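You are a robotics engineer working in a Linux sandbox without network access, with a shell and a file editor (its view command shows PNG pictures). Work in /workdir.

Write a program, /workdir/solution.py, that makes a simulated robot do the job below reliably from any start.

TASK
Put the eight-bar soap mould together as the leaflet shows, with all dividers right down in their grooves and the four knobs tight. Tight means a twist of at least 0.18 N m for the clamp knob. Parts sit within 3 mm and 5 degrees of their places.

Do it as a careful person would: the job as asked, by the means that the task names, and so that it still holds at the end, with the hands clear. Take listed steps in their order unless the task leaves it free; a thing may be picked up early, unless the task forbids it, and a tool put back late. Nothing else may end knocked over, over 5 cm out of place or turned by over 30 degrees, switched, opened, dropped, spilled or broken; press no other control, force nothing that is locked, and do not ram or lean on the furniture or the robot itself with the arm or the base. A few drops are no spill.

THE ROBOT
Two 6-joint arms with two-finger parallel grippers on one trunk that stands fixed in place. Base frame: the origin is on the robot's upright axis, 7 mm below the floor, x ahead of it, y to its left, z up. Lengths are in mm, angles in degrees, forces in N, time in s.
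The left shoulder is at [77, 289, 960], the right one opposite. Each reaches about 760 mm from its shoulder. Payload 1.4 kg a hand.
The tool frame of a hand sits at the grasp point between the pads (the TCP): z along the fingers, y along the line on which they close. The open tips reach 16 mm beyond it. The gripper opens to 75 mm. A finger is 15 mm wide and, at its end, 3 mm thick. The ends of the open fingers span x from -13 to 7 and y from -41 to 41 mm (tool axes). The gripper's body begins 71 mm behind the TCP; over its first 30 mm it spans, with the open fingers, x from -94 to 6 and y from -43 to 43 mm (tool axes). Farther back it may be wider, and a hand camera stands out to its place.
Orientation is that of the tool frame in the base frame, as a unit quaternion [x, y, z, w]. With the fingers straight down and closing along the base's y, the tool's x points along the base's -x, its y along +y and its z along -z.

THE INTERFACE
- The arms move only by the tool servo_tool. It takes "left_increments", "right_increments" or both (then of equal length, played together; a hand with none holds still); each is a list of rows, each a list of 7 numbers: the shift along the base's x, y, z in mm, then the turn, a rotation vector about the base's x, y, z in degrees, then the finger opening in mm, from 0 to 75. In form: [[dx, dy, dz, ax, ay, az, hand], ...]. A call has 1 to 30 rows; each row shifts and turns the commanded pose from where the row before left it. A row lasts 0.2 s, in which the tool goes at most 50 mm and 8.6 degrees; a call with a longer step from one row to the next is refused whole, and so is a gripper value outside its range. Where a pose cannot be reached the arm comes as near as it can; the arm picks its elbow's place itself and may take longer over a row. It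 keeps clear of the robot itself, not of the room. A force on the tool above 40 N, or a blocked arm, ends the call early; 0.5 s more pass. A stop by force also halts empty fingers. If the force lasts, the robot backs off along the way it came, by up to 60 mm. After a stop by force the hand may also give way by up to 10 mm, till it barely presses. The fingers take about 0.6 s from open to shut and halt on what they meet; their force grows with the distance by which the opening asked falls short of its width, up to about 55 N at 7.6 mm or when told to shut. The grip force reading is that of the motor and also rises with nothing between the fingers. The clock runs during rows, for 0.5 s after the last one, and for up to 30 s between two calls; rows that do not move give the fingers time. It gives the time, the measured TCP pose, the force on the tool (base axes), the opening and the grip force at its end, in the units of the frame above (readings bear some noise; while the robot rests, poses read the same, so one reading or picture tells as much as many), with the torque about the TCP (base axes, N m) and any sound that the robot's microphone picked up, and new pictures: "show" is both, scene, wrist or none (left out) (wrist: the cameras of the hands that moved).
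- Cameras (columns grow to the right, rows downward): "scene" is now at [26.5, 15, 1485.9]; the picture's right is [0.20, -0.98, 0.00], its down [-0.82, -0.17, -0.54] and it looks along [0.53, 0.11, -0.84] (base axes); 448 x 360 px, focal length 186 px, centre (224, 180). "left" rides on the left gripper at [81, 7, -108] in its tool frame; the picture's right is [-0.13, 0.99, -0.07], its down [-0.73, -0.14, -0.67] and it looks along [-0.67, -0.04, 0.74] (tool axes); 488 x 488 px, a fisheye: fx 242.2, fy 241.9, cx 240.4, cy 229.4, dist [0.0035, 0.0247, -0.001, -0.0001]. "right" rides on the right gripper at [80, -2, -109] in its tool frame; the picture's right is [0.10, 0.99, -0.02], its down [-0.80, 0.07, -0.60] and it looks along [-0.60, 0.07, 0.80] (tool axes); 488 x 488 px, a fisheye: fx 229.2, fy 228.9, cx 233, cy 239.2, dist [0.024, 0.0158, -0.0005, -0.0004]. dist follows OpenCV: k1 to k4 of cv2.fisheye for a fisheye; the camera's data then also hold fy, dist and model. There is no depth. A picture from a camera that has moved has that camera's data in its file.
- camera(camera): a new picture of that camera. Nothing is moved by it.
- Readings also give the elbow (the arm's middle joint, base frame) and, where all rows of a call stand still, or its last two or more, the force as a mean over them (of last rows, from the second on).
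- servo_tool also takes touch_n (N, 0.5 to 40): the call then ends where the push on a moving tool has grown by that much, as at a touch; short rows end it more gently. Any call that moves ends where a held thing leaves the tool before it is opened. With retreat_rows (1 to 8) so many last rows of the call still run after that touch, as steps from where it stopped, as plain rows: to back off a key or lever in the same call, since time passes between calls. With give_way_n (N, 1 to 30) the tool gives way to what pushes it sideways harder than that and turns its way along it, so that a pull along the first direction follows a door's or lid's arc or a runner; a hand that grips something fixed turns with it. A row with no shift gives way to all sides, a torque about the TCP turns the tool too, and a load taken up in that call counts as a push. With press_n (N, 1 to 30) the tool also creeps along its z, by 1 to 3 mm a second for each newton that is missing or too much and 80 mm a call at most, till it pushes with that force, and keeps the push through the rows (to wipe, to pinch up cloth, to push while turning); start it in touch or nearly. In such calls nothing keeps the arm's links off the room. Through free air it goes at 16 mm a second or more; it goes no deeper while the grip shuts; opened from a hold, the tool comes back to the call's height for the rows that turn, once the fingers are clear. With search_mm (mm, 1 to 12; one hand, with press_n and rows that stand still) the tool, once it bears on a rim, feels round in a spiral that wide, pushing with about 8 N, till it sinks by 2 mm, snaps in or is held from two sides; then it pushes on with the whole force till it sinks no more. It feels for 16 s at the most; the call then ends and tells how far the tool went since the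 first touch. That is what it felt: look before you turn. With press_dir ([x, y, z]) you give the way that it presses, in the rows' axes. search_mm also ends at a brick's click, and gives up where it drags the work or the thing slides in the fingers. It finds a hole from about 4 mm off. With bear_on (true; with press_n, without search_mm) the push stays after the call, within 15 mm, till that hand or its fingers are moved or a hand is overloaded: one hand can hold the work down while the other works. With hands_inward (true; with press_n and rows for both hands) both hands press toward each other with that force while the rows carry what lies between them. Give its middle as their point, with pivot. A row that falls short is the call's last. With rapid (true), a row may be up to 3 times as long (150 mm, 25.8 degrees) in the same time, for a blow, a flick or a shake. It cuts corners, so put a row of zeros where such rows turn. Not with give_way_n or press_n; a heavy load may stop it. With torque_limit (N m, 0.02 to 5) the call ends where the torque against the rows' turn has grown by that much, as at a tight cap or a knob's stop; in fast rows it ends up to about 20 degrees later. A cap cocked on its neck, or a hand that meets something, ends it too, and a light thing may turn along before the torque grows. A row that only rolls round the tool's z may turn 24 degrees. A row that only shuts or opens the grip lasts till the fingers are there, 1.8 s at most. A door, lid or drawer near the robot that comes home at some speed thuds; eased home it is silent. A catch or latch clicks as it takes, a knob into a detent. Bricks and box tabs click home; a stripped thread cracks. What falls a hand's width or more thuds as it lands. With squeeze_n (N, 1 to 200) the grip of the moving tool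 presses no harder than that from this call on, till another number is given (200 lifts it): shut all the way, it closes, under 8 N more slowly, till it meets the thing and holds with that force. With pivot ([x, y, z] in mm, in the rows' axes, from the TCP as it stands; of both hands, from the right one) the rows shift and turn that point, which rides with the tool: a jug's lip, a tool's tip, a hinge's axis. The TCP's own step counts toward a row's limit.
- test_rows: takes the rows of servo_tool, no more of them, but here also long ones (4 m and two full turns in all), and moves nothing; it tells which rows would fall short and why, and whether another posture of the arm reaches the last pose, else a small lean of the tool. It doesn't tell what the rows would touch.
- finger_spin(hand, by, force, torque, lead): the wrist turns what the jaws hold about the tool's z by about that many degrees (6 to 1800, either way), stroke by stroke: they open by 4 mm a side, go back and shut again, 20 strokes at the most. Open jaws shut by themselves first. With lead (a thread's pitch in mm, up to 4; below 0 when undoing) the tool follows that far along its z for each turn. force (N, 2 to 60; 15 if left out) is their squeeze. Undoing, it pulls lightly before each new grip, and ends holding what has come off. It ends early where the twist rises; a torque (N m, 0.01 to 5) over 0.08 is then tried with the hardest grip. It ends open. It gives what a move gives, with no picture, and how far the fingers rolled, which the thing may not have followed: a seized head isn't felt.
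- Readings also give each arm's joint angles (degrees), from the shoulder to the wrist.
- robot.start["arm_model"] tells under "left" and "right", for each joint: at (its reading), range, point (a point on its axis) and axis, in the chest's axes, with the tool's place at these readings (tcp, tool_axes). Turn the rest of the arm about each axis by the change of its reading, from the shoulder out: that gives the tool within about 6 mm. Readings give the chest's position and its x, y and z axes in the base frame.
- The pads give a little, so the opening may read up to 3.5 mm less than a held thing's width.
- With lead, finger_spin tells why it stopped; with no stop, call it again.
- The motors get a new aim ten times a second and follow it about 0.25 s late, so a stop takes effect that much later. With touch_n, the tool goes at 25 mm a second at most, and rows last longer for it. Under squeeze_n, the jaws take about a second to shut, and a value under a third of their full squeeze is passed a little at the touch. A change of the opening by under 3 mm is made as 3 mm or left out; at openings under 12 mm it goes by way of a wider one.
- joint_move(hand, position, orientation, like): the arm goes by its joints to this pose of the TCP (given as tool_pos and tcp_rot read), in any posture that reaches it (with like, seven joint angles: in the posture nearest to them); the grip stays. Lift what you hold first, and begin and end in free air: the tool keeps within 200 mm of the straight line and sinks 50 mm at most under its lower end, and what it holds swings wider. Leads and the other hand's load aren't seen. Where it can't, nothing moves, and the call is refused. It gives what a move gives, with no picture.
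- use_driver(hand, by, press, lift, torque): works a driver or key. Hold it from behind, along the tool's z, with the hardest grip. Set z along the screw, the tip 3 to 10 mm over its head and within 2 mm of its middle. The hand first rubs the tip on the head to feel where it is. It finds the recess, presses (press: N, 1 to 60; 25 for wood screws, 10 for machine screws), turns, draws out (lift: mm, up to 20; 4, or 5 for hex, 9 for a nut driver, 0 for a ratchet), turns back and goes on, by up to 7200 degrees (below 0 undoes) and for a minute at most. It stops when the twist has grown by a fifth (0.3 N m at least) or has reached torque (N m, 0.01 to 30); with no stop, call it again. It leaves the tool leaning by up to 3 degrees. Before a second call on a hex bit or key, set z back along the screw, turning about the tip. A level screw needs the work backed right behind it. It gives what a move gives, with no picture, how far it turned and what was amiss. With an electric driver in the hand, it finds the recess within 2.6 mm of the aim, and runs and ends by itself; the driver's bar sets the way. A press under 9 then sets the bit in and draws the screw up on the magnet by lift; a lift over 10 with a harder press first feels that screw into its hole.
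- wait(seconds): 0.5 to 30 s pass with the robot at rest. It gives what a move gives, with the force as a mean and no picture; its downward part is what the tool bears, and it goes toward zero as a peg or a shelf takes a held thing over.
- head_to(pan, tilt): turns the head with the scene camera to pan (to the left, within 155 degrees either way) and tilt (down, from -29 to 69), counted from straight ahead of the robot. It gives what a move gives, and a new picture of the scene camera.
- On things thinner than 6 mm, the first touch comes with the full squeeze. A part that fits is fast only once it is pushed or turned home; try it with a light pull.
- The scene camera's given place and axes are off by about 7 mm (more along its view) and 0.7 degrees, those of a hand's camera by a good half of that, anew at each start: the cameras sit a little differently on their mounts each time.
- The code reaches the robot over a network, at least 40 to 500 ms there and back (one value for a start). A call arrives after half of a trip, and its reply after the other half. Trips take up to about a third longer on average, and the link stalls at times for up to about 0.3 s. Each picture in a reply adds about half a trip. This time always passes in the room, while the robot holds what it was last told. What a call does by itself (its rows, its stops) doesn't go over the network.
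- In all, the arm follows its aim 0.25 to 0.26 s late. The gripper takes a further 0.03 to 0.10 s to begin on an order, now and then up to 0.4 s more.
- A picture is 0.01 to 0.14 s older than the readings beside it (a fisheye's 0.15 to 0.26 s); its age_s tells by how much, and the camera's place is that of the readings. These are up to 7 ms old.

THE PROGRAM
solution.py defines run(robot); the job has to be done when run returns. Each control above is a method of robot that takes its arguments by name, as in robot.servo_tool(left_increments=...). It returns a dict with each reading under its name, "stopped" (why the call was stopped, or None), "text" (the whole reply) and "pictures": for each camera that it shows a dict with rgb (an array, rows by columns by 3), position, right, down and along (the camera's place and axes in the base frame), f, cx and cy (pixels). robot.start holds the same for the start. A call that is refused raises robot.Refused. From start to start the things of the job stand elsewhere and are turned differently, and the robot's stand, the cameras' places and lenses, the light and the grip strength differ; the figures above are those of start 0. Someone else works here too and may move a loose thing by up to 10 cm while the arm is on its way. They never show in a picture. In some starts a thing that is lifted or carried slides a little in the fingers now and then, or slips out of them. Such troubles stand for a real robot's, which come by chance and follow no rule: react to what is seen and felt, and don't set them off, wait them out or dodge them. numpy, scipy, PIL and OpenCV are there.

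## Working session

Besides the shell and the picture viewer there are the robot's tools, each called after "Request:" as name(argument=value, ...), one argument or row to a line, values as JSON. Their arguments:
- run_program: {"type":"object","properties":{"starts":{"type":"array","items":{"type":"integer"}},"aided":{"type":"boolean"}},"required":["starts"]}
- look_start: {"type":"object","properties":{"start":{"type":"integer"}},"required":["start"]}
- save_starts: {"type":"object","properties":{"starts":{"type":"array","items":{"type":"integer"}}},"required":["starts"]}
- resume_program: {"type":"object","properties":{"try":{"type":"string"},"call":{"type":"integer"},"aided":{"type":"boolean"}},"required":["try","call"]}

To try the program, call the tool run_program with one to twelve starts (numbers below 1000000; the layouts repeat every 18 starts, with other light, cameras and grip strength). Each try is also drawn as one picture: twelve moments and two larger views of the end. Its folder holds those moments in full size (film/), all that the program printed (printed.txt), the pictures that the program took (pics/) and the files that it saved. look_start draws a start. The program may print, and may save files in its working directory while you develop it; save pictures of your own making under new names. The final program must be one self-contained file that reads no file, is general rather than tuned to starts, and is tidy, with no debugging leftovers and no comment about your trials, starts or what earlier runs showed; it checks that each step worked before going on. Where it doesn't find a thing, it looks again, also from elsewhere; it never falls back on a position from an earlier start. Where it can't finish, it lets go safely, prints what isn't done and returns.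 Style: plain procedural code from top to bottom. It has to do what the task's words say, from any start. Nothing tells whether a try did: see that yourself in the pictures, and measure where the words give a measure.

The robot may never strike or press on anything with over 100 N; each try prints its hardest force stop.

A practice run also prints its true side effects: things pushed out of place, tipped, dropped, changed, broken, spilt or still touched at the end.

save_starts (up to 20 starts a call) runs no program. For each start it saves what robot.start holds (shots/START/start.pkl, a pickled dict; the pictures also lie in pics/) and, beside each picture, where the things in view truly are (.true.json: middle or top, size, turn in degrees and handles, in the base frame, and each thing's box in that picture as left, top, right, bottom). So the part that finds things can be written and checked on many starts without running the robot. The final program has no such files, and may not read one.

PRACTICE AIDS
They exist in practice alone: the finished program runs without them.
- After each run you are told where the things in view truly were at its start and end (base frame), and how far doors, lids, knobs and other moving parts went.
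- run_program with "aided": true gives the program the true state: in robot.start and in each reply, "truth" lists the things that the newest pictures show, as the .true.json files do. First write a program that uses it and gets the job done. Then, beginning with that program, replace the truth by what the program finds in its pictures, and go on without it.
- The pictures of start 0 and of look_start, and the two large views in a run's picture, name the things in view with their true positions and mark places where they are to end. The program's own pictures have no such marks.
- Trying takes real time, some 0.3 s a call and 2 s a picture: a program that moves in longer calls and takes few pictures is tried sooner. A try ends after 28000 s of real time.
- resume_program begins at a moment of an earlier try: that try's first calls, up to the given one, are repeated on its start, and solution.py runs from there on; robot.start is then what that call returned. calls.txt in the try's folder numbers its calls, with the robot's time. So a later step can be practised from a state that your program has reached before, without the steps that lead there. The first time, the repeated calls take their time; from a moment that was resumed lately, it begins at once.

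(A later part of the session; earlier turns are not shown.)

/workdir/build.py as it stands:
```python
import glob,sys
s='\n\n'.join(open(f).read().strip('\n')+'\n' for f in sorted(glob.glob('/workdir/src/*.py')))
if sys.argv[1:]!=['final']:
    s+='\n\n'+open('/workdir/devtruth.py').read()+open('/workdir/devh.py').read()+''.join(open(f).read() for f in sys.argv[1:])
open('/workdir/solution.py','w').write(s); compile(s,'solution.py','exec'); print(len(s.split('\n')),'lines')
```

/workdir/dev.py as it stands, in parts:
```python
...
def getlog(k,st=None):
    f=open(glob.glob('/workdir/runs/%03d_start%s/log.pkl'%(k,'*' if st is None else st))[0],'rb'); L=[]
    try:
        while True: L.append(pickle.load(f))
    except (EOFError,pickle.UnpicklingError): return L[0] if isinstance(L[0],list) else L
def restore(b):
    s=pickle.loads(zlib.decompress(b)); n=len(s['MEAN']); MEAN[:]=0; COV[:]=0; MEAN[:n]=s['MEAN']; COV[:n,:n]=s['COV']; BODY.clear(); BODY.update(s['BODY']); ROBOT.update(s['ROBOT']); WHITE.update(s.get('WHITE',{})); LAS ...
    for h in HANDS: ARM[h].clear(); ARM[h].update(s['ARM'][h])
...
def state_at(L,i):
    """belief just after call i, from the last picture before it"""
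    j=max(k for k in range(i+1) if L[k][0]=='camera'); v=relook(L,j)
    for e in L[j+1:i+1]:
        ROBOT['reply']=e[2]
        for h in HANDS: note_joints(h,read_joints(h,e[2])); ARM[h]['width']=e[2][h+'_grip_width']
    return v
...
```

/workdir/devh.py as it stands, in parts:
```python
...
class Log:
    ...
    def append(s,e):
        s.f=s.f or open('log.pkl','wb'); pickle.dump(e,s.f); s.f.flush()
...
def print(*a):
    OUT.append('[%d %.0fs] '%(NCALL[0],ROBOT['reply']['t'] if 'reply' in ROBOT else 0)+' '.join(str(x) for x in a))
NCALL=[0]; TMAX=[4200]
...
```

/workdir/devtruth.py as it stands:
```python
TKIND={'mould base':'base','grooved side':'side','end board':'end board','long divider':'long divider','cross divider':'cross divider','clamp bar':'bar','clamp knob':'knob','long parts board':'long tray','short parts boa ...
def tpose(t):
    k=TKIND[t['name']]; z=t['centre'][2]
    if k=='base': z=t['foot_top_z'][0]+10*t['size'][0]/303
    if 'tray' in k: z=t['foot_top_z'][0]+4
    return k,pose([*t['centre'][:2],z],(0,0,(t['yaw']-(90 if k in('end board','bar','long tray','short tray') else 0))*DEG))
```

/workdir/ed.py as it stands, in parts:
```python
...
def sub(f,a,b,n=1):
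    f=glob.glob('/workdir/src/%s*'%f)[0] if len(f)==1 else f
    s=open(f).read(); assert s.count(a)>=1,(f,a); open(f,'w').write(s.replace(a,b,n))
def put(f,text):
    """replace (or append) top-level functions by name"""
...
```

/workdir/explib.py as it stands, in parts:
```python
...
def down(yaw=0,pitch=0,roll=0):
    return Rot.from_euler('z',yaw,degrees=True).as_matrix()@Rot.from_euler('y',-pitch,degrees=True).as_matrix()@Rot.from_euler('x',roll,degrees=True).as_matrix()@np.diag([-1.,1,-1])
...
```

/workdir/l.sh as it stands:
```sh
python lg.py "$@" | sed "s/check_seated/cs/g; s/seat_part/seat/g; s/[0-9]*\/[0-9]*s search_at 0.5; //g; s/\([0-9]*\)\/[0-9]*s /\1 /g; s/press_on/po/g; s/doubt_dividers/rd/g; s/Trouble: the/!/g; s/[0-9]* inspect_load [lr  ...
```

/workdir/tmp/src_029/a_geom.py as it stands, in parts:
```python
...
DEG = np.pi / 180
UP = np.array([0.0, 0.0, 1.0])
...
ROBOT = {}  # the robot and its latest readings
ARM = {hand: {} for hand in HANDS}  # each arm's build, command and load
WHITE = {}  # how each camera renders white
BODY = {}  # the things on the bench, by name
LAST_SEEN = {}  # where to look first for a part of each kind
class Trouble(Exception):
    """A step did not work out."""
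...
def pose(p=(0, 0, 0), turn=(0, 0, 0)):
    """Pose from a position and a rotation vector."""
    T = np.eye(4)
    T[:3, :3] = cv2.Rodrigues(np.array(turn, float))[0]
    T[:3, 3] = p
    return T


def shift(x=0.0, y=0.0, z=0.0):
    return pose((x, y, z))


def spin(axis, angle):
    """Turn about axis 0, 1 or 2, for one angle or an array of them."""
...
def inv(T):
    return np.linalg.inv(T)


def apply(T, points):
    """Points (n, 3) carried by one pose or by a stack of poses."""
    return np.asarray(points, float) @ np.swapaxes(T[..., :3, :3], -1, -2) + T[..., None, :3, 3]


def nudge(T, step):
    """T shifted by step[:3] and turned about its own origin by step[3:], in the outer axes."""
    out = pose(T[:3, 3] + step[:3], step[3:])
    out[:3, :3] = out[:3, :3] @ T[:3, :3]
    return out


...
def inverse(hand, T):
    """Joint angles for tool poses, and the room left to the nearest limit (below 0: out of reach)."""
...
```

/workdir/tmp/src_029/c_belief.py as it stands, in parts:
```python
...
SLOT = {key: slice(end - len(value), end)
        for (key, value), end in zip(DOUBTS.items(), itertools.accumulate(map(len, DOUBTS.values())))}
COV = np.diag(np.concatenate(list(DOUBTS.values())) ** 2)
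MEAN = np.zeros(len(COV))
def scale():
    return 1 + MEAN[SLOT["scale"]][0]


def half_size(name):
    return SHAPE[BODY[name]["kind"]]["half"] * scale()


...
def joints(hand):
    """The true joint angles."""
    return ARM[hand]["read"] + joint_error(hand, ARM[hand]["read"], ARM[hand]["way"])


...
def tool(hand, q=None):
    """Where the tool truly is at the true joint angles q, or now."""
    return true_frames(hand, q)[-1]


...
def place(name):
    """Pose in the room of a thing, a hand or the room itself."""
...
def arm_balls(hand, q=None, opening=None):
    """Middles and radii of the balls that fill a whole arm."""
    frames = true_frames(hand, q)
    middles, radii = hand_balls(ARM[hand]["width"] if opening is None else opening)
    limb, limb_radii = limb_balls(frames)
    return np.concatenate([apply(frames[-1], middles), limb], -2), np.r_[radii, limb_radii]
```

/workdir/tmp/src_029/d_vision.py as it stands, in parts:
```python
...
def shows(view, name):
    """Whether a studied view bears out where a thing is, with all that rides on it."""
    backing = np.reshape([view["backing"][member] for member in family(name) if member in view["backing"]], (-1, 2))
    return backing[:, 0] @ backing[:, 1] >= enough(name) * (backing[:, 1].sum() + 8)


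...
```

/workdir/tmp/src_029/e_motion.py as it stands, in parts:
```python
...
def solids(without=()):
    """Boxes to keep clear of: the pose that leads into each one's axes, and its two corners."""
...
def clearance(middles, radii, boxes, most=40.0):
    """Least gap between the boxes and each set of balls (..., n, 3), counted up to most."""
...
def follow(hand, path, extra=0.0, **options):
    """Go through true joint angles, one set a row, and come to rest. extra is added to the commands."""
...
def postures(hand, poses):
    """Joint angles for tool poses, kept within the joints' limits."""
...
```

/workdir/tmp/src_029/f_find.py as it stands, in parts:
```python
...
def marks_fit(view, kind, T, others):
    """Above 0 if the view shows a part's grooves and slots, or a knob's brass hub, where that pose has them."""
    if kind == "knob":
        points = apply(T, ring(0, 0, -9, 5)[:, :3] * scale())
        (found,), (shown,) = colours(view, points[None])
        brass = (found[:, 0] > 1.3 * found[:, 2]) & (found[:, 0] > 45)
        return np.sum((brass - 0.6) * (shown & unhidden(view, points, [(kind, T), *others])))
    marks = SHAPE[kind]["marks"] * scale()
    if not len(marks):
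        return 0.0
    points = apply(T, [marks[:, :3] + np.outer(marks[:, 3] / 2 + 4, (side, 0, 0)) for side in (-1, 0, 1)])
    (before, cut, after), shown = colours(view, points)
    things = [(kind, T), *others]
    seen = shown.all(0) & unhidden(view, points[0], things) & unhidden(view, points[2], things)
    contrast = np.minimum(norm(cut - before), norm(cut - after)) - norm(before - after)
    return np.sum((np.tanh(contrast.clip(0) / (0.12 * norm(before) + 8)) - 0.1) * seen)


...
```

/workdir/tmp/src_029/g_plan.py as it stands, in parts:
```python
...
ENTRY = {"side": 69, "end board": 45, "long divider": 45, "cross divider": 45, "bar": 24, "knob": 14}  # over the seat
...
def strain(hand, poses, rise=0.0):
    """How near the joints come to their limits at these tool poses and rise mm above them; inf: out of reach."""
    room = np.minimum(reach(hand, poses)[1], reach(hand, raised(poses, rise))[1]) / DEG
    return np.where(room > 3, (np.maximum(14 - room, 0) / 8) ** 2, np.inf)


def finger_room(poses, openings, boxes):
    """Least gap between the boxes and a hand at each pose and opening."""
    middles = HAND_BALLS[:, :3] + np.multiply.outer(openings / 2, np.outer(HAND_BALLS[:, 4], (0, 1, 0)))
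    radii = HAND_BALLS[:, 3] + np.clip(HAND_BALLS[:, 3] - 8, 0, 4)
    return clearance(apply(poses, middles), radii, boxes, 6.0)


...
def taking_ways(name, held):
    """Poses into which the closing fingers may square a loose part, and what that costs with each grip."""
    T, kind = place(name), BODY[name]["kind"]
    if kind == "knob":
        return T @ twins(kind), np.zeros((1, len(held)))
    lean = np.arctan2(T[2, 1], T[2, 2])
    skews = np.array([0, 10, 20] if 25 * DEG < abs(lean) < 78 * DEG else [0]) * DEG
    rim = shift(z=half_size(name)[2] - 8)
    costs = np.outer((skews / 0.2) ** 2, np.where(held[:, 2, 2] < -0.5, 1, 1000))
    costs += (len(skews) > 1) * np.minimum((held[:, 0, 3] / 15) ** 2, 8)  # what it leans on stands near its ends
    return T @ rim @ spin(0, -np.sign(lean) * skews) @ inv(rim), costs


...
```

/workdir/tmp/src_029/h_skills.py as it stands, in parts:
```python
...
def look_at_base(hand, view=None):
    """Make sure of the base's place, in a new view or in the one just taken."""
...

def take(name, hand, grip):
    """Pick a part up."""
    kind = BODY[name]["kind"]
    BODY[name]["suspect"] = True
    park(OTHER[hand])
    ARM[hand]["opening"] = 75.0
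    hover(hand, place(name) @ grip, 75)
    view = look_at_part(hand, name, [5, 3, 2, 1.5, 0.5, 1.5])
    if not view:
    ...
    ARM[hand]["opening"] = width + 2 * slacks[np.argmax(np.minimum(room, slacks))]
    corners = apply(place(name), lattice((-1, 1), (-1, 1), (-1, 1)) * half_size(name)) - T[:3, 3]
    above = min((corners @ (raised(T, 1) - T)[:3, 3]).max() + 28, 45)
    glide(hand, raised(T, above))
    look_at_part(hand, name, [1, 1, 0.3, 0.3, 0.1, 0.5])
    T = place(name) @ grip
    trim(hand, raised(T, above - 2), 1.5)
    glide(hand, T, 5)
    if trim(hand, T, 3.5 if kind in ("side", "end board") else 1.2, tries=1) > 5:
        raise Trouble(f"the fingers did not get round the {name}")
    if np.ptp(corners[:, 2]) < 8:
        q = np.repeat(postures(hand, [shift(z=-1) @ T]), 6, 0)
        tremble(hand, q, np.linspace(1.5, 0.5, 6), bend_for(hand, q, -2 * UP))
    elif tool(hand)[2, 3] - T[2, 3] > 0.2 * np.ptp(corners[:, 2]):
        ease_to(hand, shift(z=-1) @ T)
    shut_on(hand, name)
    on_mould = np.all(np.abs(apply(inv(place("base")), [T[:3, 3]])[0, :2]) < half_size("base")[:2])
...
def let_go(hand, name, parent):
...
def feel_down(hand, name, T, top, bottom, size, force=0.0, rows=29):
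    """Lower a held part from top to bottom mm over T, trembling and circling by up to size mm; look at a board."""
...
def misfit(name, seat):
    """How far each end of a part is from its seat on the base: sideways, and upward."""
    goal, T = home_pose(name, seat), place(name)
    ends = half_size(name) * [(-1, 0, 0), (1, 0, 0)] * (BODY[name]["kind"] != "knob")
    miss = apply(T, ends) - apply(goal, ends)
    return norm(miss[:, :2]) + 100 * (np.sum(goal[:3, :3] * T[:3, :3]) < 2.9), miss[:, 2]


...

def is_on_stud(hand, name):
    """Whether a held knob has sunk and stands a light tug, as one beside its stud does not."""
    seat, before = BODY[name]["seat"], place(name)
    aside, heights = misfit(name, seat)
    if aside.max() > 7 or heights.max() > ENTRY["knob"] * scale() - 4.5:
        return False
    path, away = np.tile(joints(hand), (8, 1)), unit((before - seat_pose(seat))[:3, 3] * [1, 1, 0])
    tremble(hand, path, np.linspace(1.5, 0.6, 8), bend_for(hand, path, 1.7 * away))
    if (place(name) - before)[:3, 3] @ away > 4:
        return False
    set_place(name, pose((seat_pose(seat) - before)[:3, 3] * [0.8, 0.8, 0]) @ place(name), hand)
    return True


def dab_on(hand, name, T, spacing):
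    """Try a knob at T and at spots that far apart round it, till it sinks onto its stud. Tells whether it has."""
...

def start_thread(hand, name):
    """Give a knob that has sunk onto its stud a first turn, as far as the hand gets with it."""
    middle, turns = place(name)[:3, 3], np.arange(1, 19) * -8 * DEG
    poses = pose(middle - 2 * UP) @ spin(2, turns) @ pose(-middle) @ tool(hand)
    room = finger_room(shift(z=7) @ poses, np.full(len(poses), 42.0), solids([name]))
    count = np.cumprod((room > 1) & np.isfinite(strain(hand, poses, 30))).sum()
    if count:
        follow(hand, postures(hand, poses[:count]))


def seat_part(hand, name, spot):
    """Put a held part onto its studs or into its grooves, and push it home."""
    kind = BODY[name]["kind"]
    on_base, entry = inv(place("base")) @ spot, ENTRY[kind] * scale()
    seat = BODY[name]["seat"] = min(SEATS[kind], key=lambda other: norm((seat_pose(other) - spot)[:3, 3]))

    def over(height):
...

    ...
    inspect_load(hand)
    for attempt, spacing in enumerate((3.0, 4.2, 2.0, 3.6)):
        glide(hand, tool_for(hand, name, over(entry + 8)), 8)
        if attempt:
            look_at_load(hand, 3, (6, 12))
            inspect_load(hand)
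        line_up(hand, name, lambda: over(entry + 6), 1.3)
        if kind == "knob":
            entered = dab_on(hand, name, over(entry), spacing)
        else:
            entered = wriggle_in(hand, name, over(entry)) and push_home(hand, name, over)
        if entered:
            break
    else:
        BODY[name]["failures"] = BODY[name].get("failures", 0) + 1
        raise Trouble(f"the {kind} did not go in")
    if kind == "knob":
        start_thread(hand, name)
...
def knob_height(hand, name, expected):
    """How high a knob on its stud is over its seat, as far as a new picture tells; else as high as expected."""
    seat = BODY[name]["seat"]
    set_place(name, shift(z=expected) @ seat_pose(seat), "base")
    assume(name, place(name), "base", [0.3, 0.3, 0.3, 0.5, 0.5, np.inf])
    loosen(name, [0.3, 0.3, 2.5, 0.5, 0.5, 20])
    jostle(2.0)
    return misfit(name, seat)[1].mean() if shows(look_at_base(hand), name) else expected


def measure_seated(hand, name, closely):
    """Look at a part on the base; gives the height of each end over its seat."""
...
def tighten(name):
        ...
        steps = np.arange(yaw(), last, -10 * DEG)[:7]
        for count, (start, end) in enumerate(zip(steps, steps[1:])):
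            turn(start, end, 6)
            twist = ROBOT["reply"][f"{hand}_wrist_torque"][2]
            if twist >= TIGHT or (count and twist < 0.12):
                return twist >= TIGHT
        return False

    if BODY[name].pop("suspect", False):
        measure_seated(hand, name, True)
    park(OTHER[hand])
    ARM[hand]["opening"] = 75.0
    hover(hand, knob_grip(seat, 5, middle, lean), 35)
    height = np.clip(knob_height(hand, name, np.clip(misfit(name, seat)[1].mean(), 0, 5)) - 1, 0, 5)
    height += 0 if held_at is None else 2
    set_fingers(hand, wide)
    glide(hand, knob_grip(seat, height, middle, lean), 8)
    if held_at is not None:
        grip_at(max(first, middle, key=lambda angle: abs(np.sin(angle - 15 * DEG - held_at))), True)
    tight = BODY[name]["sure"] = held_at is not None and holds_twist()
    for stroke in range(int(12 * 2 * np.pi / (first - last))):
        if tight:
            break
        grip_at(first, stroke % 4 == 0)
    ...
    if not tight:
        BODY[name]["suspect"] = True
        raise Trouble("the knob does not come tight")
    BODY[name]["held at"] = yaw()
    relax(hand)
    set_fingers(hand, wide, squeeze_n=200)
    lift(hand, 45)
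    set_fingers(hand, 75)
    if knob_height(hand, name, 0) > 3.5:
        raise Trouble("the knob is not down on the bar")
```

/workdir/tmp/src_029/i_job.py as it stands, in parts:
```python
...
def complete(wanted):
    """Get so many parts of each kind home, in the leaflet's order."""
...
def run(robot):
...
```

```bash
cd /workdir && cat devh.py | head -120; grep -n -A4 "^\[395 " runs/028_start104/out.txt | cut -c1-260 | head -20; cat > t104.py <<'EOF'
from dev import *
for st,i,name in ((104,402,'cross divider 2'),(122,445,'cross divider 2'),(102,505,'cross divider 1'),(102,524,'cross divider 1'),(140,424,'cross divider 2')):
    L=getlog(28,st)
    for j in range(i-2,i+1):
        if L[j][0]!='servo_tool': continue
        state_at(L,j); h='right'
        q=joints(h); lim=ARM[h]['limits']+MEAN[SLOT[h,'offset']][:,None]
        g=inv(place(name))@tool(h)
        m,r=arm_balls(h,q,ARM[h]['width']); c=clearance(m[:,None],r[:,None],solids([name])); k=c.argmin()
        print(st,j,'tip',apply(g,[(1,0,16)])[0].round(1),'room',(np.minimum(q-lim[:,0],lim[:,1]-q)/DEG).round(0),'F',np.round(L[j][2][h+'_force']),np.round(L[j][2][h+'_wrist_torque'],2),'clear %.1f'%c[k],apply(inv(tool(h)),m[k:k+1])[0].round(0), L[j][2]['stopped'])
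EOF
python t104.py
```

```text
# development harness, appended to the program by build.py
import pickle, time, sys, copy, traceback, zlib
np.set_printoptions(precision=1, suppress=True, linewidth=200)
class Log:
    f=None
    def append(s,e):
        s.f=s.f or open('log.pkl','wb'); pickle.dump(e,s.f); s.f.flush()
LOG=Log(); OUT=[]; TRUE=[]
_print=print
def print(*a):
    OUT.append('[%d %.0fs] '%(NCALL[0],ROBOT['reply']['t'] if 'reply' in ROBOT else 0)+' '.join(str(x) for x in a))
NCALL=[0]; TMAX=[4200]
def snapshot():
    return zlib.compress(pickle.dumps(dict(MEAN=MEAN,COV=COV,BODY=BODY,ARM=ARM,WHITE=WHITE,LAST_SEEN=LAST_SEEN,ROBOT={k:v for k,v in ROBOT.items() if k not in('robot','reply','views')})),1)
def restore(b):
    s=pickle.loads(zlib.decompress(b)); MEAN[:]=s['MEAN']; COV[:]=s['COV']; BODY.clear(); BODY.update(s['BODY']); ROBOT.update(s['ROBOT']); WHITE.update(s.get('WHITE',{})); LAST_SEEN.update(s.get('LAST_SEEN',{}))
    for h in HANDS: ARM[h].clear(); ARM[h].update(s['ARM'][h])
class Spy:
    def __init__(s,r): s.r=r; s.start=r.start; s.Refused=r.Refused; LOG.append(('start',{},r.start,None))
    def __getattr__(s,n):
        def f(**k):
            sn=snapshot() if n in('camera','head_to') else None
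            r=getattr(s.r,n)(**k); NCALL[0]+=1
            if 'torque_limit' in k or (k.get('rapid') and k.get('left_increments',k.get('right_increments'))[0][6]==0):
                h='left' if 'left_increments' in k else 'right'; print('  stroke',len(k[h+'_increments']),r[h+'_wrist_torque'],r[h+'_force'],r[h+'_grip_width'],'STOP' if r.get('stopped') else '')
            if 'torque grew' in r['text'] and 'heard' not in r['text']: pass
            elif r.get('stopped') or 'out of reach' in r['text'] or 'heard' in r['text'] or 'would meet' in r['text'] or n=='finger_spin': print('!!',n,[l for l in r['text'].split('\n') if not l.startswith(('left','right','chest','head','t:','force stops'))])
            LOG.append((n,k,r,sn))
            if r.get('t',0)>TMAX[0]: raise KeyboardInterrupt
            if n=='camera' and 'truth' in r: TRUE[:]=r['truth']
            return r
        return f
def traced(f):
    def g(*a,**k):
        print(f.__name__,*[x if isinstance(x,str) else '%.1f'%x for x in a if isinstance(x,(str,float,int))]); return f(*a,**k)
    return g
for _n in ('take','rest','seat_part','let_go','hand_over','tighten','draw_base','press_on','search_for','search_at','survey','inspect_load','put_away','doubt_dividers','learn_arm','recover','find_base_again','check_seated','feel_down','shut_on','dab_on','start_thread','bear_on_tip'):
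    if _n in globals(): globals()[_n]=traced(globals()[_n])
_study=study
def study(view,*a,**k):
    r=_study(view,*a,**k); h=view['camera']; n=load_of(h) if h in HANDS else None
    print('  look',h[0],' '.join('%s%s:%.2f/%d'%(m[:2],m[-1],*b) for m,b in view['backing'].items() if b[1]>60 or m==n),('held %s w%.1f'%(gap(np.eye(4),inv(place(n))@tool(h)@spin(1,np.pi)@spin(2,0 if (inv(place(n))@tool(h))[1,1]>0 else np.pi))/[1,1,1,DEG,DEG,DEG],ARM[h]['width']) if n else ''))
    return r
_misfit=misfit
def misfit(name,seat):
    r=_misfit(name,seat); s='  misfit %s %s %s'%(name,*r)
    if not OUT[-1].endswith(s) and r[0].max()<30: print(s)
    return r
_next=next_step
def next_step(name,*a):
    s=_next(name,*a); g=s.get('grip'); print('  plan',name,s['do'],s['hand'],'%.1f'%s['cost'],s.get('then',{}).get('do',''),'' if g is None else (g[:3,3],int(np.arccos(np.clip(-g[2,2],-1,1))/DEG))); return s
_recover=recover
def recover(t):
    if not isinstance(t,Trouble): print(''.join(traceback.format_exception(t)))
    return _recover(t)
_enrol=enrol
def enrol(views,name,kind,T):
    r=_enrol(views,name,kind,T); print('  enrol',name,'%.2f'%r,place(name)[:3,3],int(heading(place(name))/DEG),int(np.arccos(np.clip(place(name)[2,2],-1,1))/DEG)); return r
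def from_truth(T):
    for t in T:
        k,P=tpose(t)
        if k=='leaflet': P=P@spin(2,-np.pi/2 if abs(P[0,0])>.7 else 0); P=P@spin(2,np.pi if P[0,1]<0 else 0); P=P@spin(0,-LEAFLET_LEAN)
        if any(b['kind']==k and norm(b.get('first',place(n))[:3,3]-P[:3,3])<8 for n,b in BODY.items()): continue
        free=[n for n in NAMES[k] if n not in BODY]
        if free:
            add_thing(free[0],k,P,[.5,.5,.7,.03,.03,.4] if k=='base' else [.6,.6,1,.3,.2,.4]); BODY[free[0]]['first']=P
_run=globals().get('run')
def run(robot):
    t0=time.time()
    try: (globals().get('devrun') or _run)(Spy(robot))
    except BaseException: print(traceback.format_exc())
    finally:
        print('real %.0f cpu %.0f'%(time.time()-t0,time.process_time()))
        open('out.txt','w').write('\n'.join(OUT)+'\n'); _print('\n'.join([l[:70] for l in OUT if 'Not done' in l][:1]+[l[-100:] for l in OUT if 'Traceback' in l][:1]+OUT[-1:]))
307:[395 928s]   look l bae:0.87/123 si1:0.86/264 si2:0.69/219 lor:0.60/187 en1:0.77/103 cr1:0.92/76 en2:0.80/98 cr3:0.67/84 cr2:0.28/98 
308:[395 928s]   misfit cross divider 3 [0.2 0.6] [0.1 0.2]
309:[395 928s]   plan cross divider 2 take left inf seat (array([-62.8,   0. ,  14.5]), 16)
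310:[395 928s]   plan cross divider 2 take right 16.6 pass (array([37.7, -0.1, 14.1]), 41)
311:[395 928s] take cross divider 2 right
312-[398 937s]   look r bae:0.53/75 si2:0.46/97 cr2:0.85/149 kn3:0.24/66 
313-[400 939s]   look r bae:0.41/79 si2:0.50/86 cr2:0.76/136 kn3:0.14/85 
314-[402 946s] Trouble: the fingers did not get round the cross divider 2
315-[402 946s] recover
104 401 tip [20.3  0.4  9.1] room [132.  79.  37.  40.  46.  92.] F [ 0. -2.  3.] [ 0.01 -0.01  0.04] clear -9.8 [ 160.  105. -370.] None
104 402 tip [20.1  0.2  8.4] room [132.  78.  37.  40.  46.  92.] F [ 0. -1. -0.] [-0.03  0.    0.02] clear -9.8 [ 161.  107. -369.] None
122 443 tip [27.6 -4.3 36.7] room [128.  85.  38.  53.  43.  97.] F [-1. -0.  0.] [ 0.02  0.01 -0.02] clear -10.7 [ 187.  100. -339.] None
122 444 tip [20.9  0.8  9.1] room [132.  79.  37.  41.  46.  93.] F [-1. -4.  4.] [-0.04 -0.03  0.  ] clear -10.7 [ 162.  105. -368.] None
122 445 tip [23.8  3.3  7. ] room [132.  79.  37.  42.  46.  93.] F [-0.  1.  2.] [-0.05  0.01 -0.03] clear -10.7 [ 163.  103. -367.] None
102 503 tip [52.1 -3.7 34.7] room [127.  94.  27.  61.  39. 102.] F [-0. -0.  1.] [ 0.04  0.09 -0.05] clear -14.0 [ 163.   74. -289.] None
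102 504 tip [43.  -1.8  6.1] room [132.  88.  26.  46.  42.  96.] F [ 0. -2.  3.] [ 0.05 -0.04  0.05] clear -14.0 [ 144.   81. -320.] None
102 505 tip [44.1 -1.9  6. ] room [132.  89.  26.  47.  42.  96.] F [ 0. -1.  1.] [-0.03 -0.08  0.05] clear -14.0 [ 146.   79. -319.] None
102 522 tip [53.5 -3.1 33.7] room [127.  94.  28.  62.  39. 103.] F [0. 0. 0.] [-0.04 -0.03 -0.09] clear -14.2 [ 165.   73. -287.] None
102 523 tip [48.5  0.9  4.9] room [132.  88.  26.  49.  42.  97.] F [-0. -3.  5.] [-0.04  0.08  0.  ] clear -14.2 [ 147.   78. -315.] None
102 524 tip [47.7  0.4  5.3] room [132.  89.  25.  48.  42.  96.] F [-1.  0.  0.] [ 0.   -0.04  0.  ] clear -14.2 [ 146.   76. -316.] None
140 422 tip [56.7 -3.4 33.7] room [127.  83.  50.  86.  39. 114.] F [-1.  1. -0.] [-0.03  0.02 -0.03] clear -10.1 [ 247.  101. -270.] None
140 423 tip [50.6 -6.3  9.2] room [131.  81.  48.  76.  39. 108.] F [-2. -3.  7.] [-0.06  0.1   0.04] clear -10.1 [ 237.  101. -295.] None
140 424 tip [50.3 -6.9  8.8] room [131.  81.  48.  76.  38. 108.] F [-4. -1.  7.] [-0.02 -0.09  0.02] clear -10.1 [ 235.  106. -295.] None
```

```bash
cd /workdir && cat mkres.py build.py ed.py; cat > e3.py <<'EOF'
from ed import *
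sub('g','''    costs += (len(skews) > 1) * np.minimum((held[:, 0, 3] / 15) ** 2, 8)  # what it leans on stands near its ends
''','''    if len(skews) > 1:  # what it leans on stands near its ends, and a finger hardly gets round its low edge
        costs += np.minimum((held[:, 0, 3] / 15) ** 2, 8) + 12 * ("divider" in kind) * (np.abs(held[:, 2, 1]) > 0.5)
''')
sub('h','''def take(name, hand, grip):''','''def straddles(hand, name):
    """Whether a divider reaches well in between the open fingers."""
    point = apply(inv(place(name)) @ tool(hand), [(0, 0, 6)])[0]
    return "divider" in name and np.all(np.abs(point) < half_size(name) + (-8, 6, 0))


def take(name, hand, grip):''')
sub('h','''1.2, tries=1) > 5:''','''1.2, tries=1) > 5 and not straddles(hand, name):''')
put('h','''def start_thread(hand, name):
    """Give a knob on its stud a first turn, as far as the hand gets with it. Tells whether it has stayed down."""
    middle, turns = place(name)[:3, 3], np.arange(1, 19) * -8 * DEG
    poses = pose(middle - 2 * UP) @ spin(2, turns) @ pose(-middle) @ tool(hand)
    room = finger_room(shift(z=7) @ poses, np.full(len(poses), 42.0), solids([name]))
    count = np.cumprod((room > 1) & np.isfinite(strain(hand, poses, 30))).sum()
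    if count:
        follow(hand, postures(hand, poses[:count]))
    for force in (2, 4, None):
        if depth_on_stud(name) > 3.7:
            return True
        if force:
            feel_down(hand, name, place(name), -1, -6, 1.0, force, rows=14)
    return False
''')
sub('h','''def is_on_stud(hand, name):''','''def depth_on_stud(name):
    return ENTRY["knob"] * scale() - misfit(name, BODY[name]["seat"])[1].max()


def is_on_stud(hand, name):''')
sub('h','''    aside, heights = misfit(name, seat)
    if aside.max() > 7 or heights.max() > ENTRY["knob"] * scale() - 4.5:
''','''    if misfit(name, seat)[0].max() > 7 or depth_on_stud(name) < 4.5:
''')
sub('h','''            entered = dab_on(hand, name, over(entry), spacing)
''','''            entered = dab_on(hand, name, over(entry), spacing) and start_thread(hand, name)
''')
sub('h','''    if kind == "knob":
        start_thread(hand, name)
    let_go''','''    let_go''')
EOF
python e3.py && diff -r tmp/src_029 src
```

```text
# mkres.py run start call extra.py : builds solution.py that goes on from that (camera) call
from dev import *
import base64,subprocess
k,st,i=map(int,sys.argv[1:4]); L=getlog(k,st); assert L[i][0]=='camera',cams(L,i-8,i+8); relook(L,i)
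b=zlib.compress(pickle.dumps(dict(MEAN=MEAN,COV=COV,BODY=BODY,ARM=ARM,WHITE=WHITE,LAST_SEEN=LAST_SEEN,ROBOT={k:v for k,v in ROBOT.items() if k not in('robot','reply','views')})))
open('tmp/state.py','w').write('import base64\ndef resume(robot):\n    restore(base64.b64decode(%r)); ROBOT.update(robot=robot,reply=robot.start); NCALL[0]=%d; TMAX[0]=9000\n'%(base64.b64encode(b),i))
subprocess.run(['python','build.py','tmp/state.py',*sys.argv[4:]])
import glob,sys
s='\n\n'.join(open(f).read().strip('\n')+'\n' for f in sorted(glob.glob('/workdir/src/*.py')))
if sys.argv[1:]!=['final']:
    s+='\n\n'+open('/workdir/devtruth.py').read()+open('/workdir/devh.py').read()+''.join(open(f).read() for f in sys.argv[1:])
open('/workdir/solution.py','w').write(s); compile(s,'solution.py','exec'); print(len(s.split('\n')),'lines')
import glob
def sub(f,a,b,n=1):
    f=glob.glob('/workdir/src/%s*'%f)[0] if len(f)==1 else f
    s=open(f).read(); assert s.count(a)>=1,(f,a); open(f,'w').write(s.replace(a,b,n))
def put(f,text):
    """replace (or append) top-level functions by name"""
    import re
    f=glob.glob('/workdir/src/%s*'%f)[0]; s=open(f).read().rstrip('\n')+'\n\n\n'; last=None
    for blk in text.strip('\n').split('\n\n\n'):
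        m=re.match(r'def (\w+)\(',blk); k=s.find('\ndef %s('%m.group(1)) if m else -1
        if k>=0: e=s.find('\n\n\n',k+1); s=s[:k+1]+blk+s[e:]; last=k+1+len(blk)+3
        else:
            p=len(s) if last is None else last; s=s[:p]+blk+'\n\n\n'+s[p:]; last=p+len(blk)+3
    open(f,'w').write(s.rstrip('\n')+'\n')
def drop(f,*names):
    f=glob.glob('/workdir/src/%s*'%f)[0]; s=open(f).read().rstrip('\n')+'\n\n\n'
    for n in names:
        k=s.index('\ndef %s('%n); e=s.find('\n\n\n',k+1); s=s[:k+1]+s[e+3:]
    open(f,'w').write(s.rstrip('\n')+'\n')
diff -r tmp/src_029/g_plan.py src/g_plan.py
183c183,184
<     costs += (len(skews) > 1) * np.minimum((held[:, 0, 3] / 15) ** 2, 8)  # what it leans on stands near its ends
---
>     if len(skews) > 1:  # what it leans on stands near its ends, and a finger hardly gets round its low edge
>         costs += np.minimum((held[:, 0, 3] / 15) ** 2, 8) + 12 * ("divider" in kind) * (np.abs(held[:, 2, 1]) > 0.5)
diff -r tmp/src_029/h_skills.py src/h_skills.py
124a125,130
> def straddles(hand, name):
>     """Whether a divider reaches well in between the open fingers."""
>     point = apply(inv(place(name)) @ tool(hand), [(0, 0, 6)])[0]
>     return "divider" in name and np.all(np.abs(point) < half_size(name) + (-8, 6, 0))
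> 
> 
148c154
<     if trim(hand, T, 3.5 if kind in ("side", "end board") else 1.2, tries=1) > 5:
---
>     if trim(hand, T, 3.5 if kind in ("side", "end board") else 1.2, tries=1) > 5 and not straddles(hand, name):
400a407,410
> def depth_on_stud(name):
>     return ENTRY["knob"] * scale() - misfit(name, BODY[name]["seat"])[1].max()
> 
> 
404,405c414
<     aside, heights = misfit(name, seat)
<     if aside.max() > 7 or heights.max() > ENTRY["knob"] * scale() - 4.5:
---
>     if misfit(name, seat)[0].max() > 7 or depth_on_stud(name) < 4.5:
430c439
<     """Give a knob that has sunk onto its stud a first turn, as far as the hand gets with it."""
---
>     """Give a knob on its stud a first turn, as far as the hand gets with it. Tells whether it has stayed down."""
436a446,451
>     for force in (2, 4, None):
>         if depth_on_stud(name) > 3.7:
>             return True
>         if force:
>             feel_down(hand, name, place(name), -1, -6, 1.0, force, rows=14)
>     return False
460c475
<             entered = dab_on(hand, name, over(entry), spacing)
---
>             entered = dab_on(hand, name, over(entry), spacing) and start_thread(hand, name)
468,469d482
<     if kind == "knob":
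<         start_thread(hand, name)
```

```bash
cd /workdir && cat > e3.py <<'EOF'
from ed import *
sub('h','''    for force in (2, 4, None):
        if depth_on_stud(name) > 3.7:
            return True
        if force:
            feel_down(hand, name, place(name), -1, -6, 1.0, force, rows=14)
    return False
''','''    for force in (2, 4):
        if depth_on_stud(name) < 4.2:
            feel_down(hand, name, place(name), -1, -6, 1.0, force, rows=14)
    return depth_on_stud(name) > 3.7
''')
EOF
python e3.py; cat > t_kb5.py <<'EOF'
import glob,re
out=[]
for f in sorted(glob.glob('runs/02[1278]_start*/out.txt')):
    ls=open(f).read().split('\n')
    for i,l in enumerate(ls):
        m=re.search(r'\] tighten knob (\d)',l)
        if m:
            v=[]
            for l2 in ls[i+1:i+12]:
                if 'stroke' in l2: break
                if ' look ' in l2:
                    k=re.search(r'kn%s:([\d.]+)/(\d+)'%m[1],l2); v.append((float(k[1]),int(k[2])) if k else (-1,0))
            if v: out.append((v[0],v[1:],f[5:-8],l[:8]))
out.sort()
print(len(out))
for o in out[:25]: print(o)
EOF
python t_kb5.py; grep -n -B1 -A14 "^def shows\|^def enough" src/*.py | head -50; ls tmp/*.py
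```

```text
206
((0.1, 73), [(0.14, 72), (0.12, 73), (0.27, 77)], '021_start49', '[894 223')
((0.12, 73), [(0.27, 77), (0.36, 73), (-1, 0)], '021_start49', '[908 225')
((0.12, 80), [(0.21, 73), (0.18, 74), (-1, 0)], '028_start141', '[922 227')
((0.16, 81), [(0.19, 86), (0.12, 80), (0.21, 73)], '028_start141', '[910 225')
((0.32, 74), [(0.78, 74)], '021_start49', '[750 177')
((0.37, 73), [(0.73, 70)], '027_start142', '[1061 24')
((0.44, 81), [(0.58, 83)], '027_start123', '[843 204')
((0.48, 73), [(0.62, 73)], '022_start65', '[675 167')
((0.49, 73), [(0.79, 73)], '028_start103', '[939 229')
((0.51, 81), [(0.79, 84)], '021_start63', '[764 185')
((0.53, 73), [(0.59, 71)], '028_start102', '[1174 30')
((0.55, 82), [(0.79, 84)], '027_start142', '[1076 25')
((0.56, 77), [(0.14, 74)], '028_start102', '[1080 28')
((0.56, 82), [(0.72, 81)], '027_start142', '[769 186')
((0.59, 71), [(0.51, 73)], '022_start78', '[642 145')
((0.59, 74), [(0.78, 73)], '028_start122', '[804 221')
((0.59, 76), [(0.7, 83)], '022_start89', '[845 223')
((0.59, 82), [(0.55, 82)], '021_start106', '[905 202')
((0.6, 73), [(0.66, 74)], '022_start66', '[505 124')
((0.61, 80), [(0.71, 79)], '028_start161', '[835 204')
((0.62, 72), [(0.7, 73)], '028_start102', '[1225 31')
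((0.62, 73), [(0.64, 74)], '027_start142', '[681 165')
((0.63, 73), [(-1, 0)], '022_start81', '[742 166')
((0.63, 73), [(0.76, 74)], '022_start67', '[851 200')
((0.63, 76), [(0.7, 81)], '027_start105', '[942 223')
src/d_vision.py-330-
src/d_vision.py:331:def shows(view, name):
src/d_vision.py-332-    """Whether a studied view bears out where a thing is, with all that rides on it."""
src/d_vision.py-333-    backing = np.reshape([view["backing"][member] for member in family(name) if member in view["backing"]], (-1, 2))
src/d_vision.py-334-    return backing[:, 0] @ backing[:, 1] >= enough(name) * (backing[:, 1].sum() + 8)
src/d_vision.py-335-
src/d_vision.py-336-
src/d_vision.py:337:def enough(name):
src/d_vision.py-338-    """The share of a thing's edges that must show; those of the black knobs are often faint."""
src/d_vision.py-339-    return 0.4 if "knob" in name else 0.48
tmp/solution_023.py
tmp/solution_029.py
tmp/state.py
tmp/v1.py
```

```bash
cd /workdir && cat > e3.py <<'EOF'
from ed import *
sub('h','''    """How high a knob on its stud is over its seat, as far as a new picture tells; else as high as expected."""''','''    """Whether a new picture shows a knob on its stud, and how high over its seat; unseen, as high as expected."""''')
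sub('h','''    return misfit(name, seat)[1].mean() if shows(look_at_base(hand), name) else expected
''','''    seen = shows(look_at_base(hand), name)
    return seen, misfit(name, seat)[1].mean() if seen else expected
''')
sub('h','''    if BODY[name].pop("suspect", False):
        measure_seated(hand, name, True)
''','''    doubted = BODY[name].pop("suspect", False)
    if doubted:
        measure_seated(hand, name, True)
''')
sub('h','''    height = np.clip(knob_height(hand, name, np.clip(misfit(name, seat)[1].mean(), 0, 5)) - 1, 0, 5)
    height += 0 if held_at is None else 2
''','''    seen, height = knob_height(hand, name, np.clip(misfit(name, seat)[1].mean(), 0, 5))
    if not seen and not doubted and held_at is None:
        BODY[name]["suspect"] = True
        raise Trouble("the knob is not to be seen on its stud")
    height = np.clip(height - 1, 0, 5) + (0 if held_at is None else 2)
''')
sub('h','''    if knob_height(hand, name, 0) > 3.5:''','''    if knob_height(hand, name, 0)[1] > 3.5:''')
EOF
python e3.py; grep -n knob_height src/*.py; awk 'length>120' src/*.py; cat x6.py; cat > x7.py <<'EOF'
def devrun(robot):
    resume(robot); TMAX[0]=ROBOT['reply'].get('t',0)+500
    complete({"side":2,"end board":2,"long divider":1,"cross divider":3})
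EOF
python mkres.py 28 104 395 x7.py; sed -n 394,398p runs/028_start104/calls.txt | cut -c1-100
```

```text
src/h_skills.py:484:def knob_height(hand, name, expected):
src/h_skills.py:645:    seen, height = knob_height(hand, name, np.clip(misfit(name, seat)[1].mean(), 0, 5))
src/h_skills.py:670:    if knob_height(hand, name, 0)[1] > 3.5:
def devrun(robot):
    resume(robot); TMAX[0]=robot.start['t']+1500
    for kind in SEATS:
        for count in range(finished(kind),COUNT[kind]):
            if kind == "knob" and not any(map(load_of,HANDS)): recheck_dividers(1.0)
            complete(kind, count + 1)
    recheck_dividers(-np.inf)
    for h in HANDS: park(h)
2828 lines
394 928.4 s servo_tool
395 928.5 s camera
396 933.5 s servo_tool
397 936.7 s servo_tool
398 936.8 s camera
```

Request:
resume_program(
  try="028_start104",
  call=395,
  aided=true,
)

```text
start 104: the program ran to its end; ended at 929 s after 0 calls; force stops 0; side effects: none; picture: runs/030_start104/film.png
truly, at the start (base frame, mm): mould base middle [470.0, 133.0, 781.0], turned -109.0 degrees; grooved side middle [427.0, 404.0, 767.0], turned 173.0 degrees; clamp bar middle [477.0, 545.0, 750.0], turned -111.0 degrees; grooved side middle [439.0, 354.0, 767.0], turned 169.0 degrees; clamp bar middle [464.0, 479.0, 750.0], turned 79.0 degrees; long divider middle [456.0, 438.0, 767.0], turned 169.0 degrees; end board middle [515.0, -115.0, 767.0], turned 85.0 degrees; end board middle [512.0, -157.0, 767.0], turned 85.0 degrees; cross divider middle [508.0, -200.0, 767.0], turned 175.0 degrees; cross divider middle [496.0, -252.0, 767.0], turned 176.0 degrees; cross divider middle [500.0, -284.0, 767.0], turned 175.0 degrees; clamp knob middle [403.0, -94.0, 754.0],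 turned 92.0 degrees; clamp knob middle [373.0, -164.0, 754.0], turned -154.0 degrees; clamp knob middle [343.0, -213.0, 749.0], turned -59.0 degrees; clamp knob middle [373.0, -250.0, 754.0], turned -174.0 degrees; short parts board middle [478.0, -196.0, 749.0], turned -95.0 degrees
truly, at the end (base frame, mm): mould base middle [435.0, 133.0, 781.0], turned -109.0 degrees; grooved side middle [519.0, 105.0, 779.0], turned 71.0 degrees; clamp bar middle [477.0, 545.0, 750.0], turned -111.0 degrees; grooved side middle [351.0, 161.0, 779.0], turned -109.0 degrees; clamp bar middle [464.0, 479.0, 750.0], turned 79.0 degrees; long divider middle [436.0, 133.0, 779.0], turned 71.0 degrees; end board middle [471.0, 238.0, 779.0], turned -109.0 degrees; end board middle [400.0, 28.0, 779.0], turned 71.0 degrees; cross divider middle [418.0, 83.0, 779.0], turned 161.0 degrees; cross divider middle [495.0, -269.0, 758.0], turned 175.0 degrees; cross divider middle [436.0, 133.0, 779.0], turned -19.0 degrees; clamp knob middle [403.0, -95.0, 754.0], turned 92.0 degrees; clamp knob middle [373.0, -165.0, 754.0], turned -154.0 degrees; clamp knob middle [343.0, -213.0, 749.0], turned -59.0 degrees; clamp knob middle [373.0, -251.0, 754.0], turned -174.0 degrees; long parts board middle [456.0, 439.0, 749.0], turned -101.0 degrees
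[-1].endswith(s) and r[0].max()<30: print(s)
           ~~~^^^^
IndexError: list index out of range

[395 928s] real 0 cpu 2
```

```bash
cd /workdir && sed -i "s/LOG=Log(); OUT=\[\]/LOG=Log(); OUT=['']/" devh.py && python mkres.py 28 104 395 x7.py
```

```text
2828 lines
```

Request:
resume_program(
  try="028_start104",
  call=395,
  aided=true,
)

```text
start 104: the program ran to its end; ended at 1149 s after 88 calls; force stops 0; side effects: none; picture: runs/031_start104/film.png
truly, at the start (base frame, mm): mould base middle [470.0, 133.0, 781.0], turned -109.0 degrees; grooved side middle [427.0, 404.0, 767.0], turned 173.0 degrees; clamp bar middle [477.0, 545.0, 750.0], turned -111.0 degrees; grooved side middle [439.0, 354.0, 767.0], turned 169.0 degrees; clamp bar middle [464.0, 479.0, 750.0], turned 79.0 degrees; long divider middle [456.0, 438.0, 767.0], turned 169.0 degrees; end board middle [515.0, -115.0, 767.0], turned 85.0 degrees; end board middle [512.0, -157.0, 767.0], turned 85.0 degrees; cross divider middle [508.0, -200.0, 767.0], turned 175.0 degrees; cross divider middle [496.0, -252.0, 767.0], turned 176.0 degrees; cross divider middle [500.0, -284.0, 767.0], turned 175.0 degrees; clamp knob middle [403.0, -94.0, 754.0], turned 92.0 degrees; clamp knob middle [373.0, -164.0, 754.0], turned -154.0 degrees; clamp knob middle [343.0, -213.0, 749.0], turned -59.0 degrees; clamp knob middle [373.0, -250.0, 754.0], turned -174.0 degrees; short parts board middle [478.0, -196.0, 749.0], turned -95.0 degrees
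truly, at the end (base frame, mm): mould base middle [435.0, 133.0, 781.0], turned -109.0 degrees; grooved side middle [519.0, 105.0, 779.0], turned 71.0 degrees; grooved side middle [351.0, 161.0, 779.0], turned -109.0 degrees; long divider middle [435.0, 133.0, 779.0], turned 71.0 degrees; end board middle [470.0, 238.0, 779.0], turned -109.0 degrees; end board middle [400.0, 28.0, 779.0], turned 71.0 degrees; cross divider middle [418.0, 82.0, 779.0], turned 161.0 degrees; cross divider middle [453.0, 183.0, 779.0], turned -19.0 degrees; cross divider middle [435.0, 133.0, 779.0], turned -19.0 degrees; clamp knob middle [402.0, -93.0, 754.0], turned 92.0 degrees; clamp knob middle [372.0, -163.0, 754.0], turned -154.0 degrees; clamp knob middle [343.0, -213.0, 749.0], turned -59.0 degrees; clamp knob middle [372.0, -250.0, 754.0], turned -174.0 degrees; long parts board middle [456.0, 439.0, 749.0], turned -101.0 degrees; soap mould leaflet middle [755.0, 98.0, 870.0], turned -82.0 degrees; short parts board middle [478.0, -196.0, 749.0], turned -95.0 degrees
[483 1149s] real 690 cpu 46
```

```bash
cd /workdir && ./l.sh 031 104 | cut -c1-1200; cat > x7.py <<'EOF'
def devrun(robot):
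    resume(robot); TMAX[0]=ROBOT['reply'].get('t',0)+500
    hand,name='left','knob 2'
    ARM[hand].update(EXTRA)
    print('depth',depth_on_stud(name))
    ok=start_thread(hand,name)
    print('ok',ok,'depth',depth_on_stud(name))
    if ok: let_go(hand,name,'base')
    complete({"knob":4})
EOF
cat > mkres2.py <<'EOF'
# resume after servo calls that follow a camera call
from dev import *
import base64,subprocess
k,st,c,i=map(int,sys.argv[1:5]); L=getlog(k,st); state_at(L,i); h='left'
T=ARM[h]['sent']
for e in L[c+1:i+1]:
    for row in e[1].get(h+'_increments',[]): T=nudge(T,np.array(row[:6])*[1,1,1,DEG,DEG,DEG])
ARM[h].update(sent=T,command=inverse(h,T)[0],way=np.zeros(6))
b=zlib.compress(pickle.dumps(dict(MEAN=MEAN,COV=COV,BODY=BODY,ARM=ARM,WHITE=WHITE,LAST_SEEN=LAST_SEEN,ROBOT={k:v for k,v in ROBOT.items() if k not in('robot','reply','views')})))
open('tmp/state.py','w').write('import base64\nEXTRA={}\ndef resume(robot):\n    restore(base64.b64decode(%r)); ROBOT.update(robot=robot,reply=robot.start); NCALL[0]=%d; TMAX[0]=9000\n'%(base64.b64encode(b),i))
subprocess.run(['python','build.py','tmp/state.py',*sys.argv[5:]])
EOF
python mkres2.py 28 141 901 905 x7.py
```

```text
; 395 cs X3; 396 take X2 r !!#405 3 (r hand): the held thing l the tool']; 407 put_away r; 414 !re is no way to get a Xto its seat; 416 search_for cross divider; 424 take X2 r; 433 hand_over r X2; 443 seat l X2; iii471 cs X2; 474 po X2 -0.1 12.0; 483 real 690 cpu 46
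2835 lines
```

Request:
resume_program(
  try="028_start141",
  call=905,
  aided=true,
)

```text
start 141: the program ran to its end; ended at 2500 s after 105 calls; force stops 0; side effects: none; picture: runs/032_start141/film.png
truly, at the start (base frame, mm): mould base middle [507.0, 205.0, 791.0], turned 173.0 degrees; grooved side middle [434.0, 531.0, 778.0], turned -174.0 degrees; clamp bar middle [388.0, 666.0, 761.0], turned -83.0 degrees; grooved side middle [449.0, 480.0, 778.0], turned -178.0 degrees; clamp bar middle [421.0, 601.0, 761.0], turned 96.0 degrees; long divider middle [445.0, 567.0, 777.0], turned -173.0 degrees; end board middle [581.0, 37.0, 778.0], turned 91.0 degrees; end board middle [577.0, -24.0, 778.0], turned 90.0 degrees; cross divider middle [582.0, -46.0, 777.0], turned -179.0 degrees; cross divider middle [565.0, -67.0, 777.0], turned -179.0 degrees; cross divider middle [583.0, -129.0, 777.0], turned -179.0 degrees; clamp knob middle [440.0, 47.0, 765.0], turned 20.0 degrees; clamp knob middle [438.0, -4.0, 765.0], turned 90.0 degrees; clamp knob middle [453.0, -69.0, 765.0], turned -65.0 degrees; clamp knob middle [441.0, -146.0, 765.0], turned 139.0 degrees; long parts board middle [445.0, 568.0, 760.0], turned -83.0 degrees
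truly, at the end (base frame, mm): mould base middle [459.0, 213.0, 791.0], turned -174.0 degrees; grooved side middle [469.0, 127.0, 789.0], turned 6.0 degrees; clamp bar middle [581.0, 227.0, 816.0], turned -174.0 degrees; grooved side middle [449.0, 299.0, 789.0], turned -174.0 degrees; clamp bar middle [336.0, 200.0, 816.0], turned 6.0 degrees; long divider middle [459.0, 214.0, 789.0], turned -174.0 degrees; end board middle [567.0, 226.0, 789.0], turned -174.0 degrees; cross divider middle [511.0, 219.0, 790.0], turned 97.0 degrees; cross divider middle [459.0, 214.0, 789.0], turned 97.0 degrees; cross divider middle [407.0, 208.0, 789.0], turned -83.0 degrees; clamp knob middle [346.0, 114.0, 829.0], turned -122.0 degrees; clamp knob middle [327.0, 285.0, 829.0], turned -59.0 degrees; clamp knob middle [571.0, 312.0, 829.0], turned -57.0 degrees; clamp knob middle [590.0, 141.0, 829.0], turned 131.0 degrees; short parts board middle [553.0, -45.0, 760.0], turned -89.0 degrees; soap mould leaflet middle [776.0, 314.0, 881.0], turned -79.0 degrees
[1010 2499s] real 937 cpu 12
```

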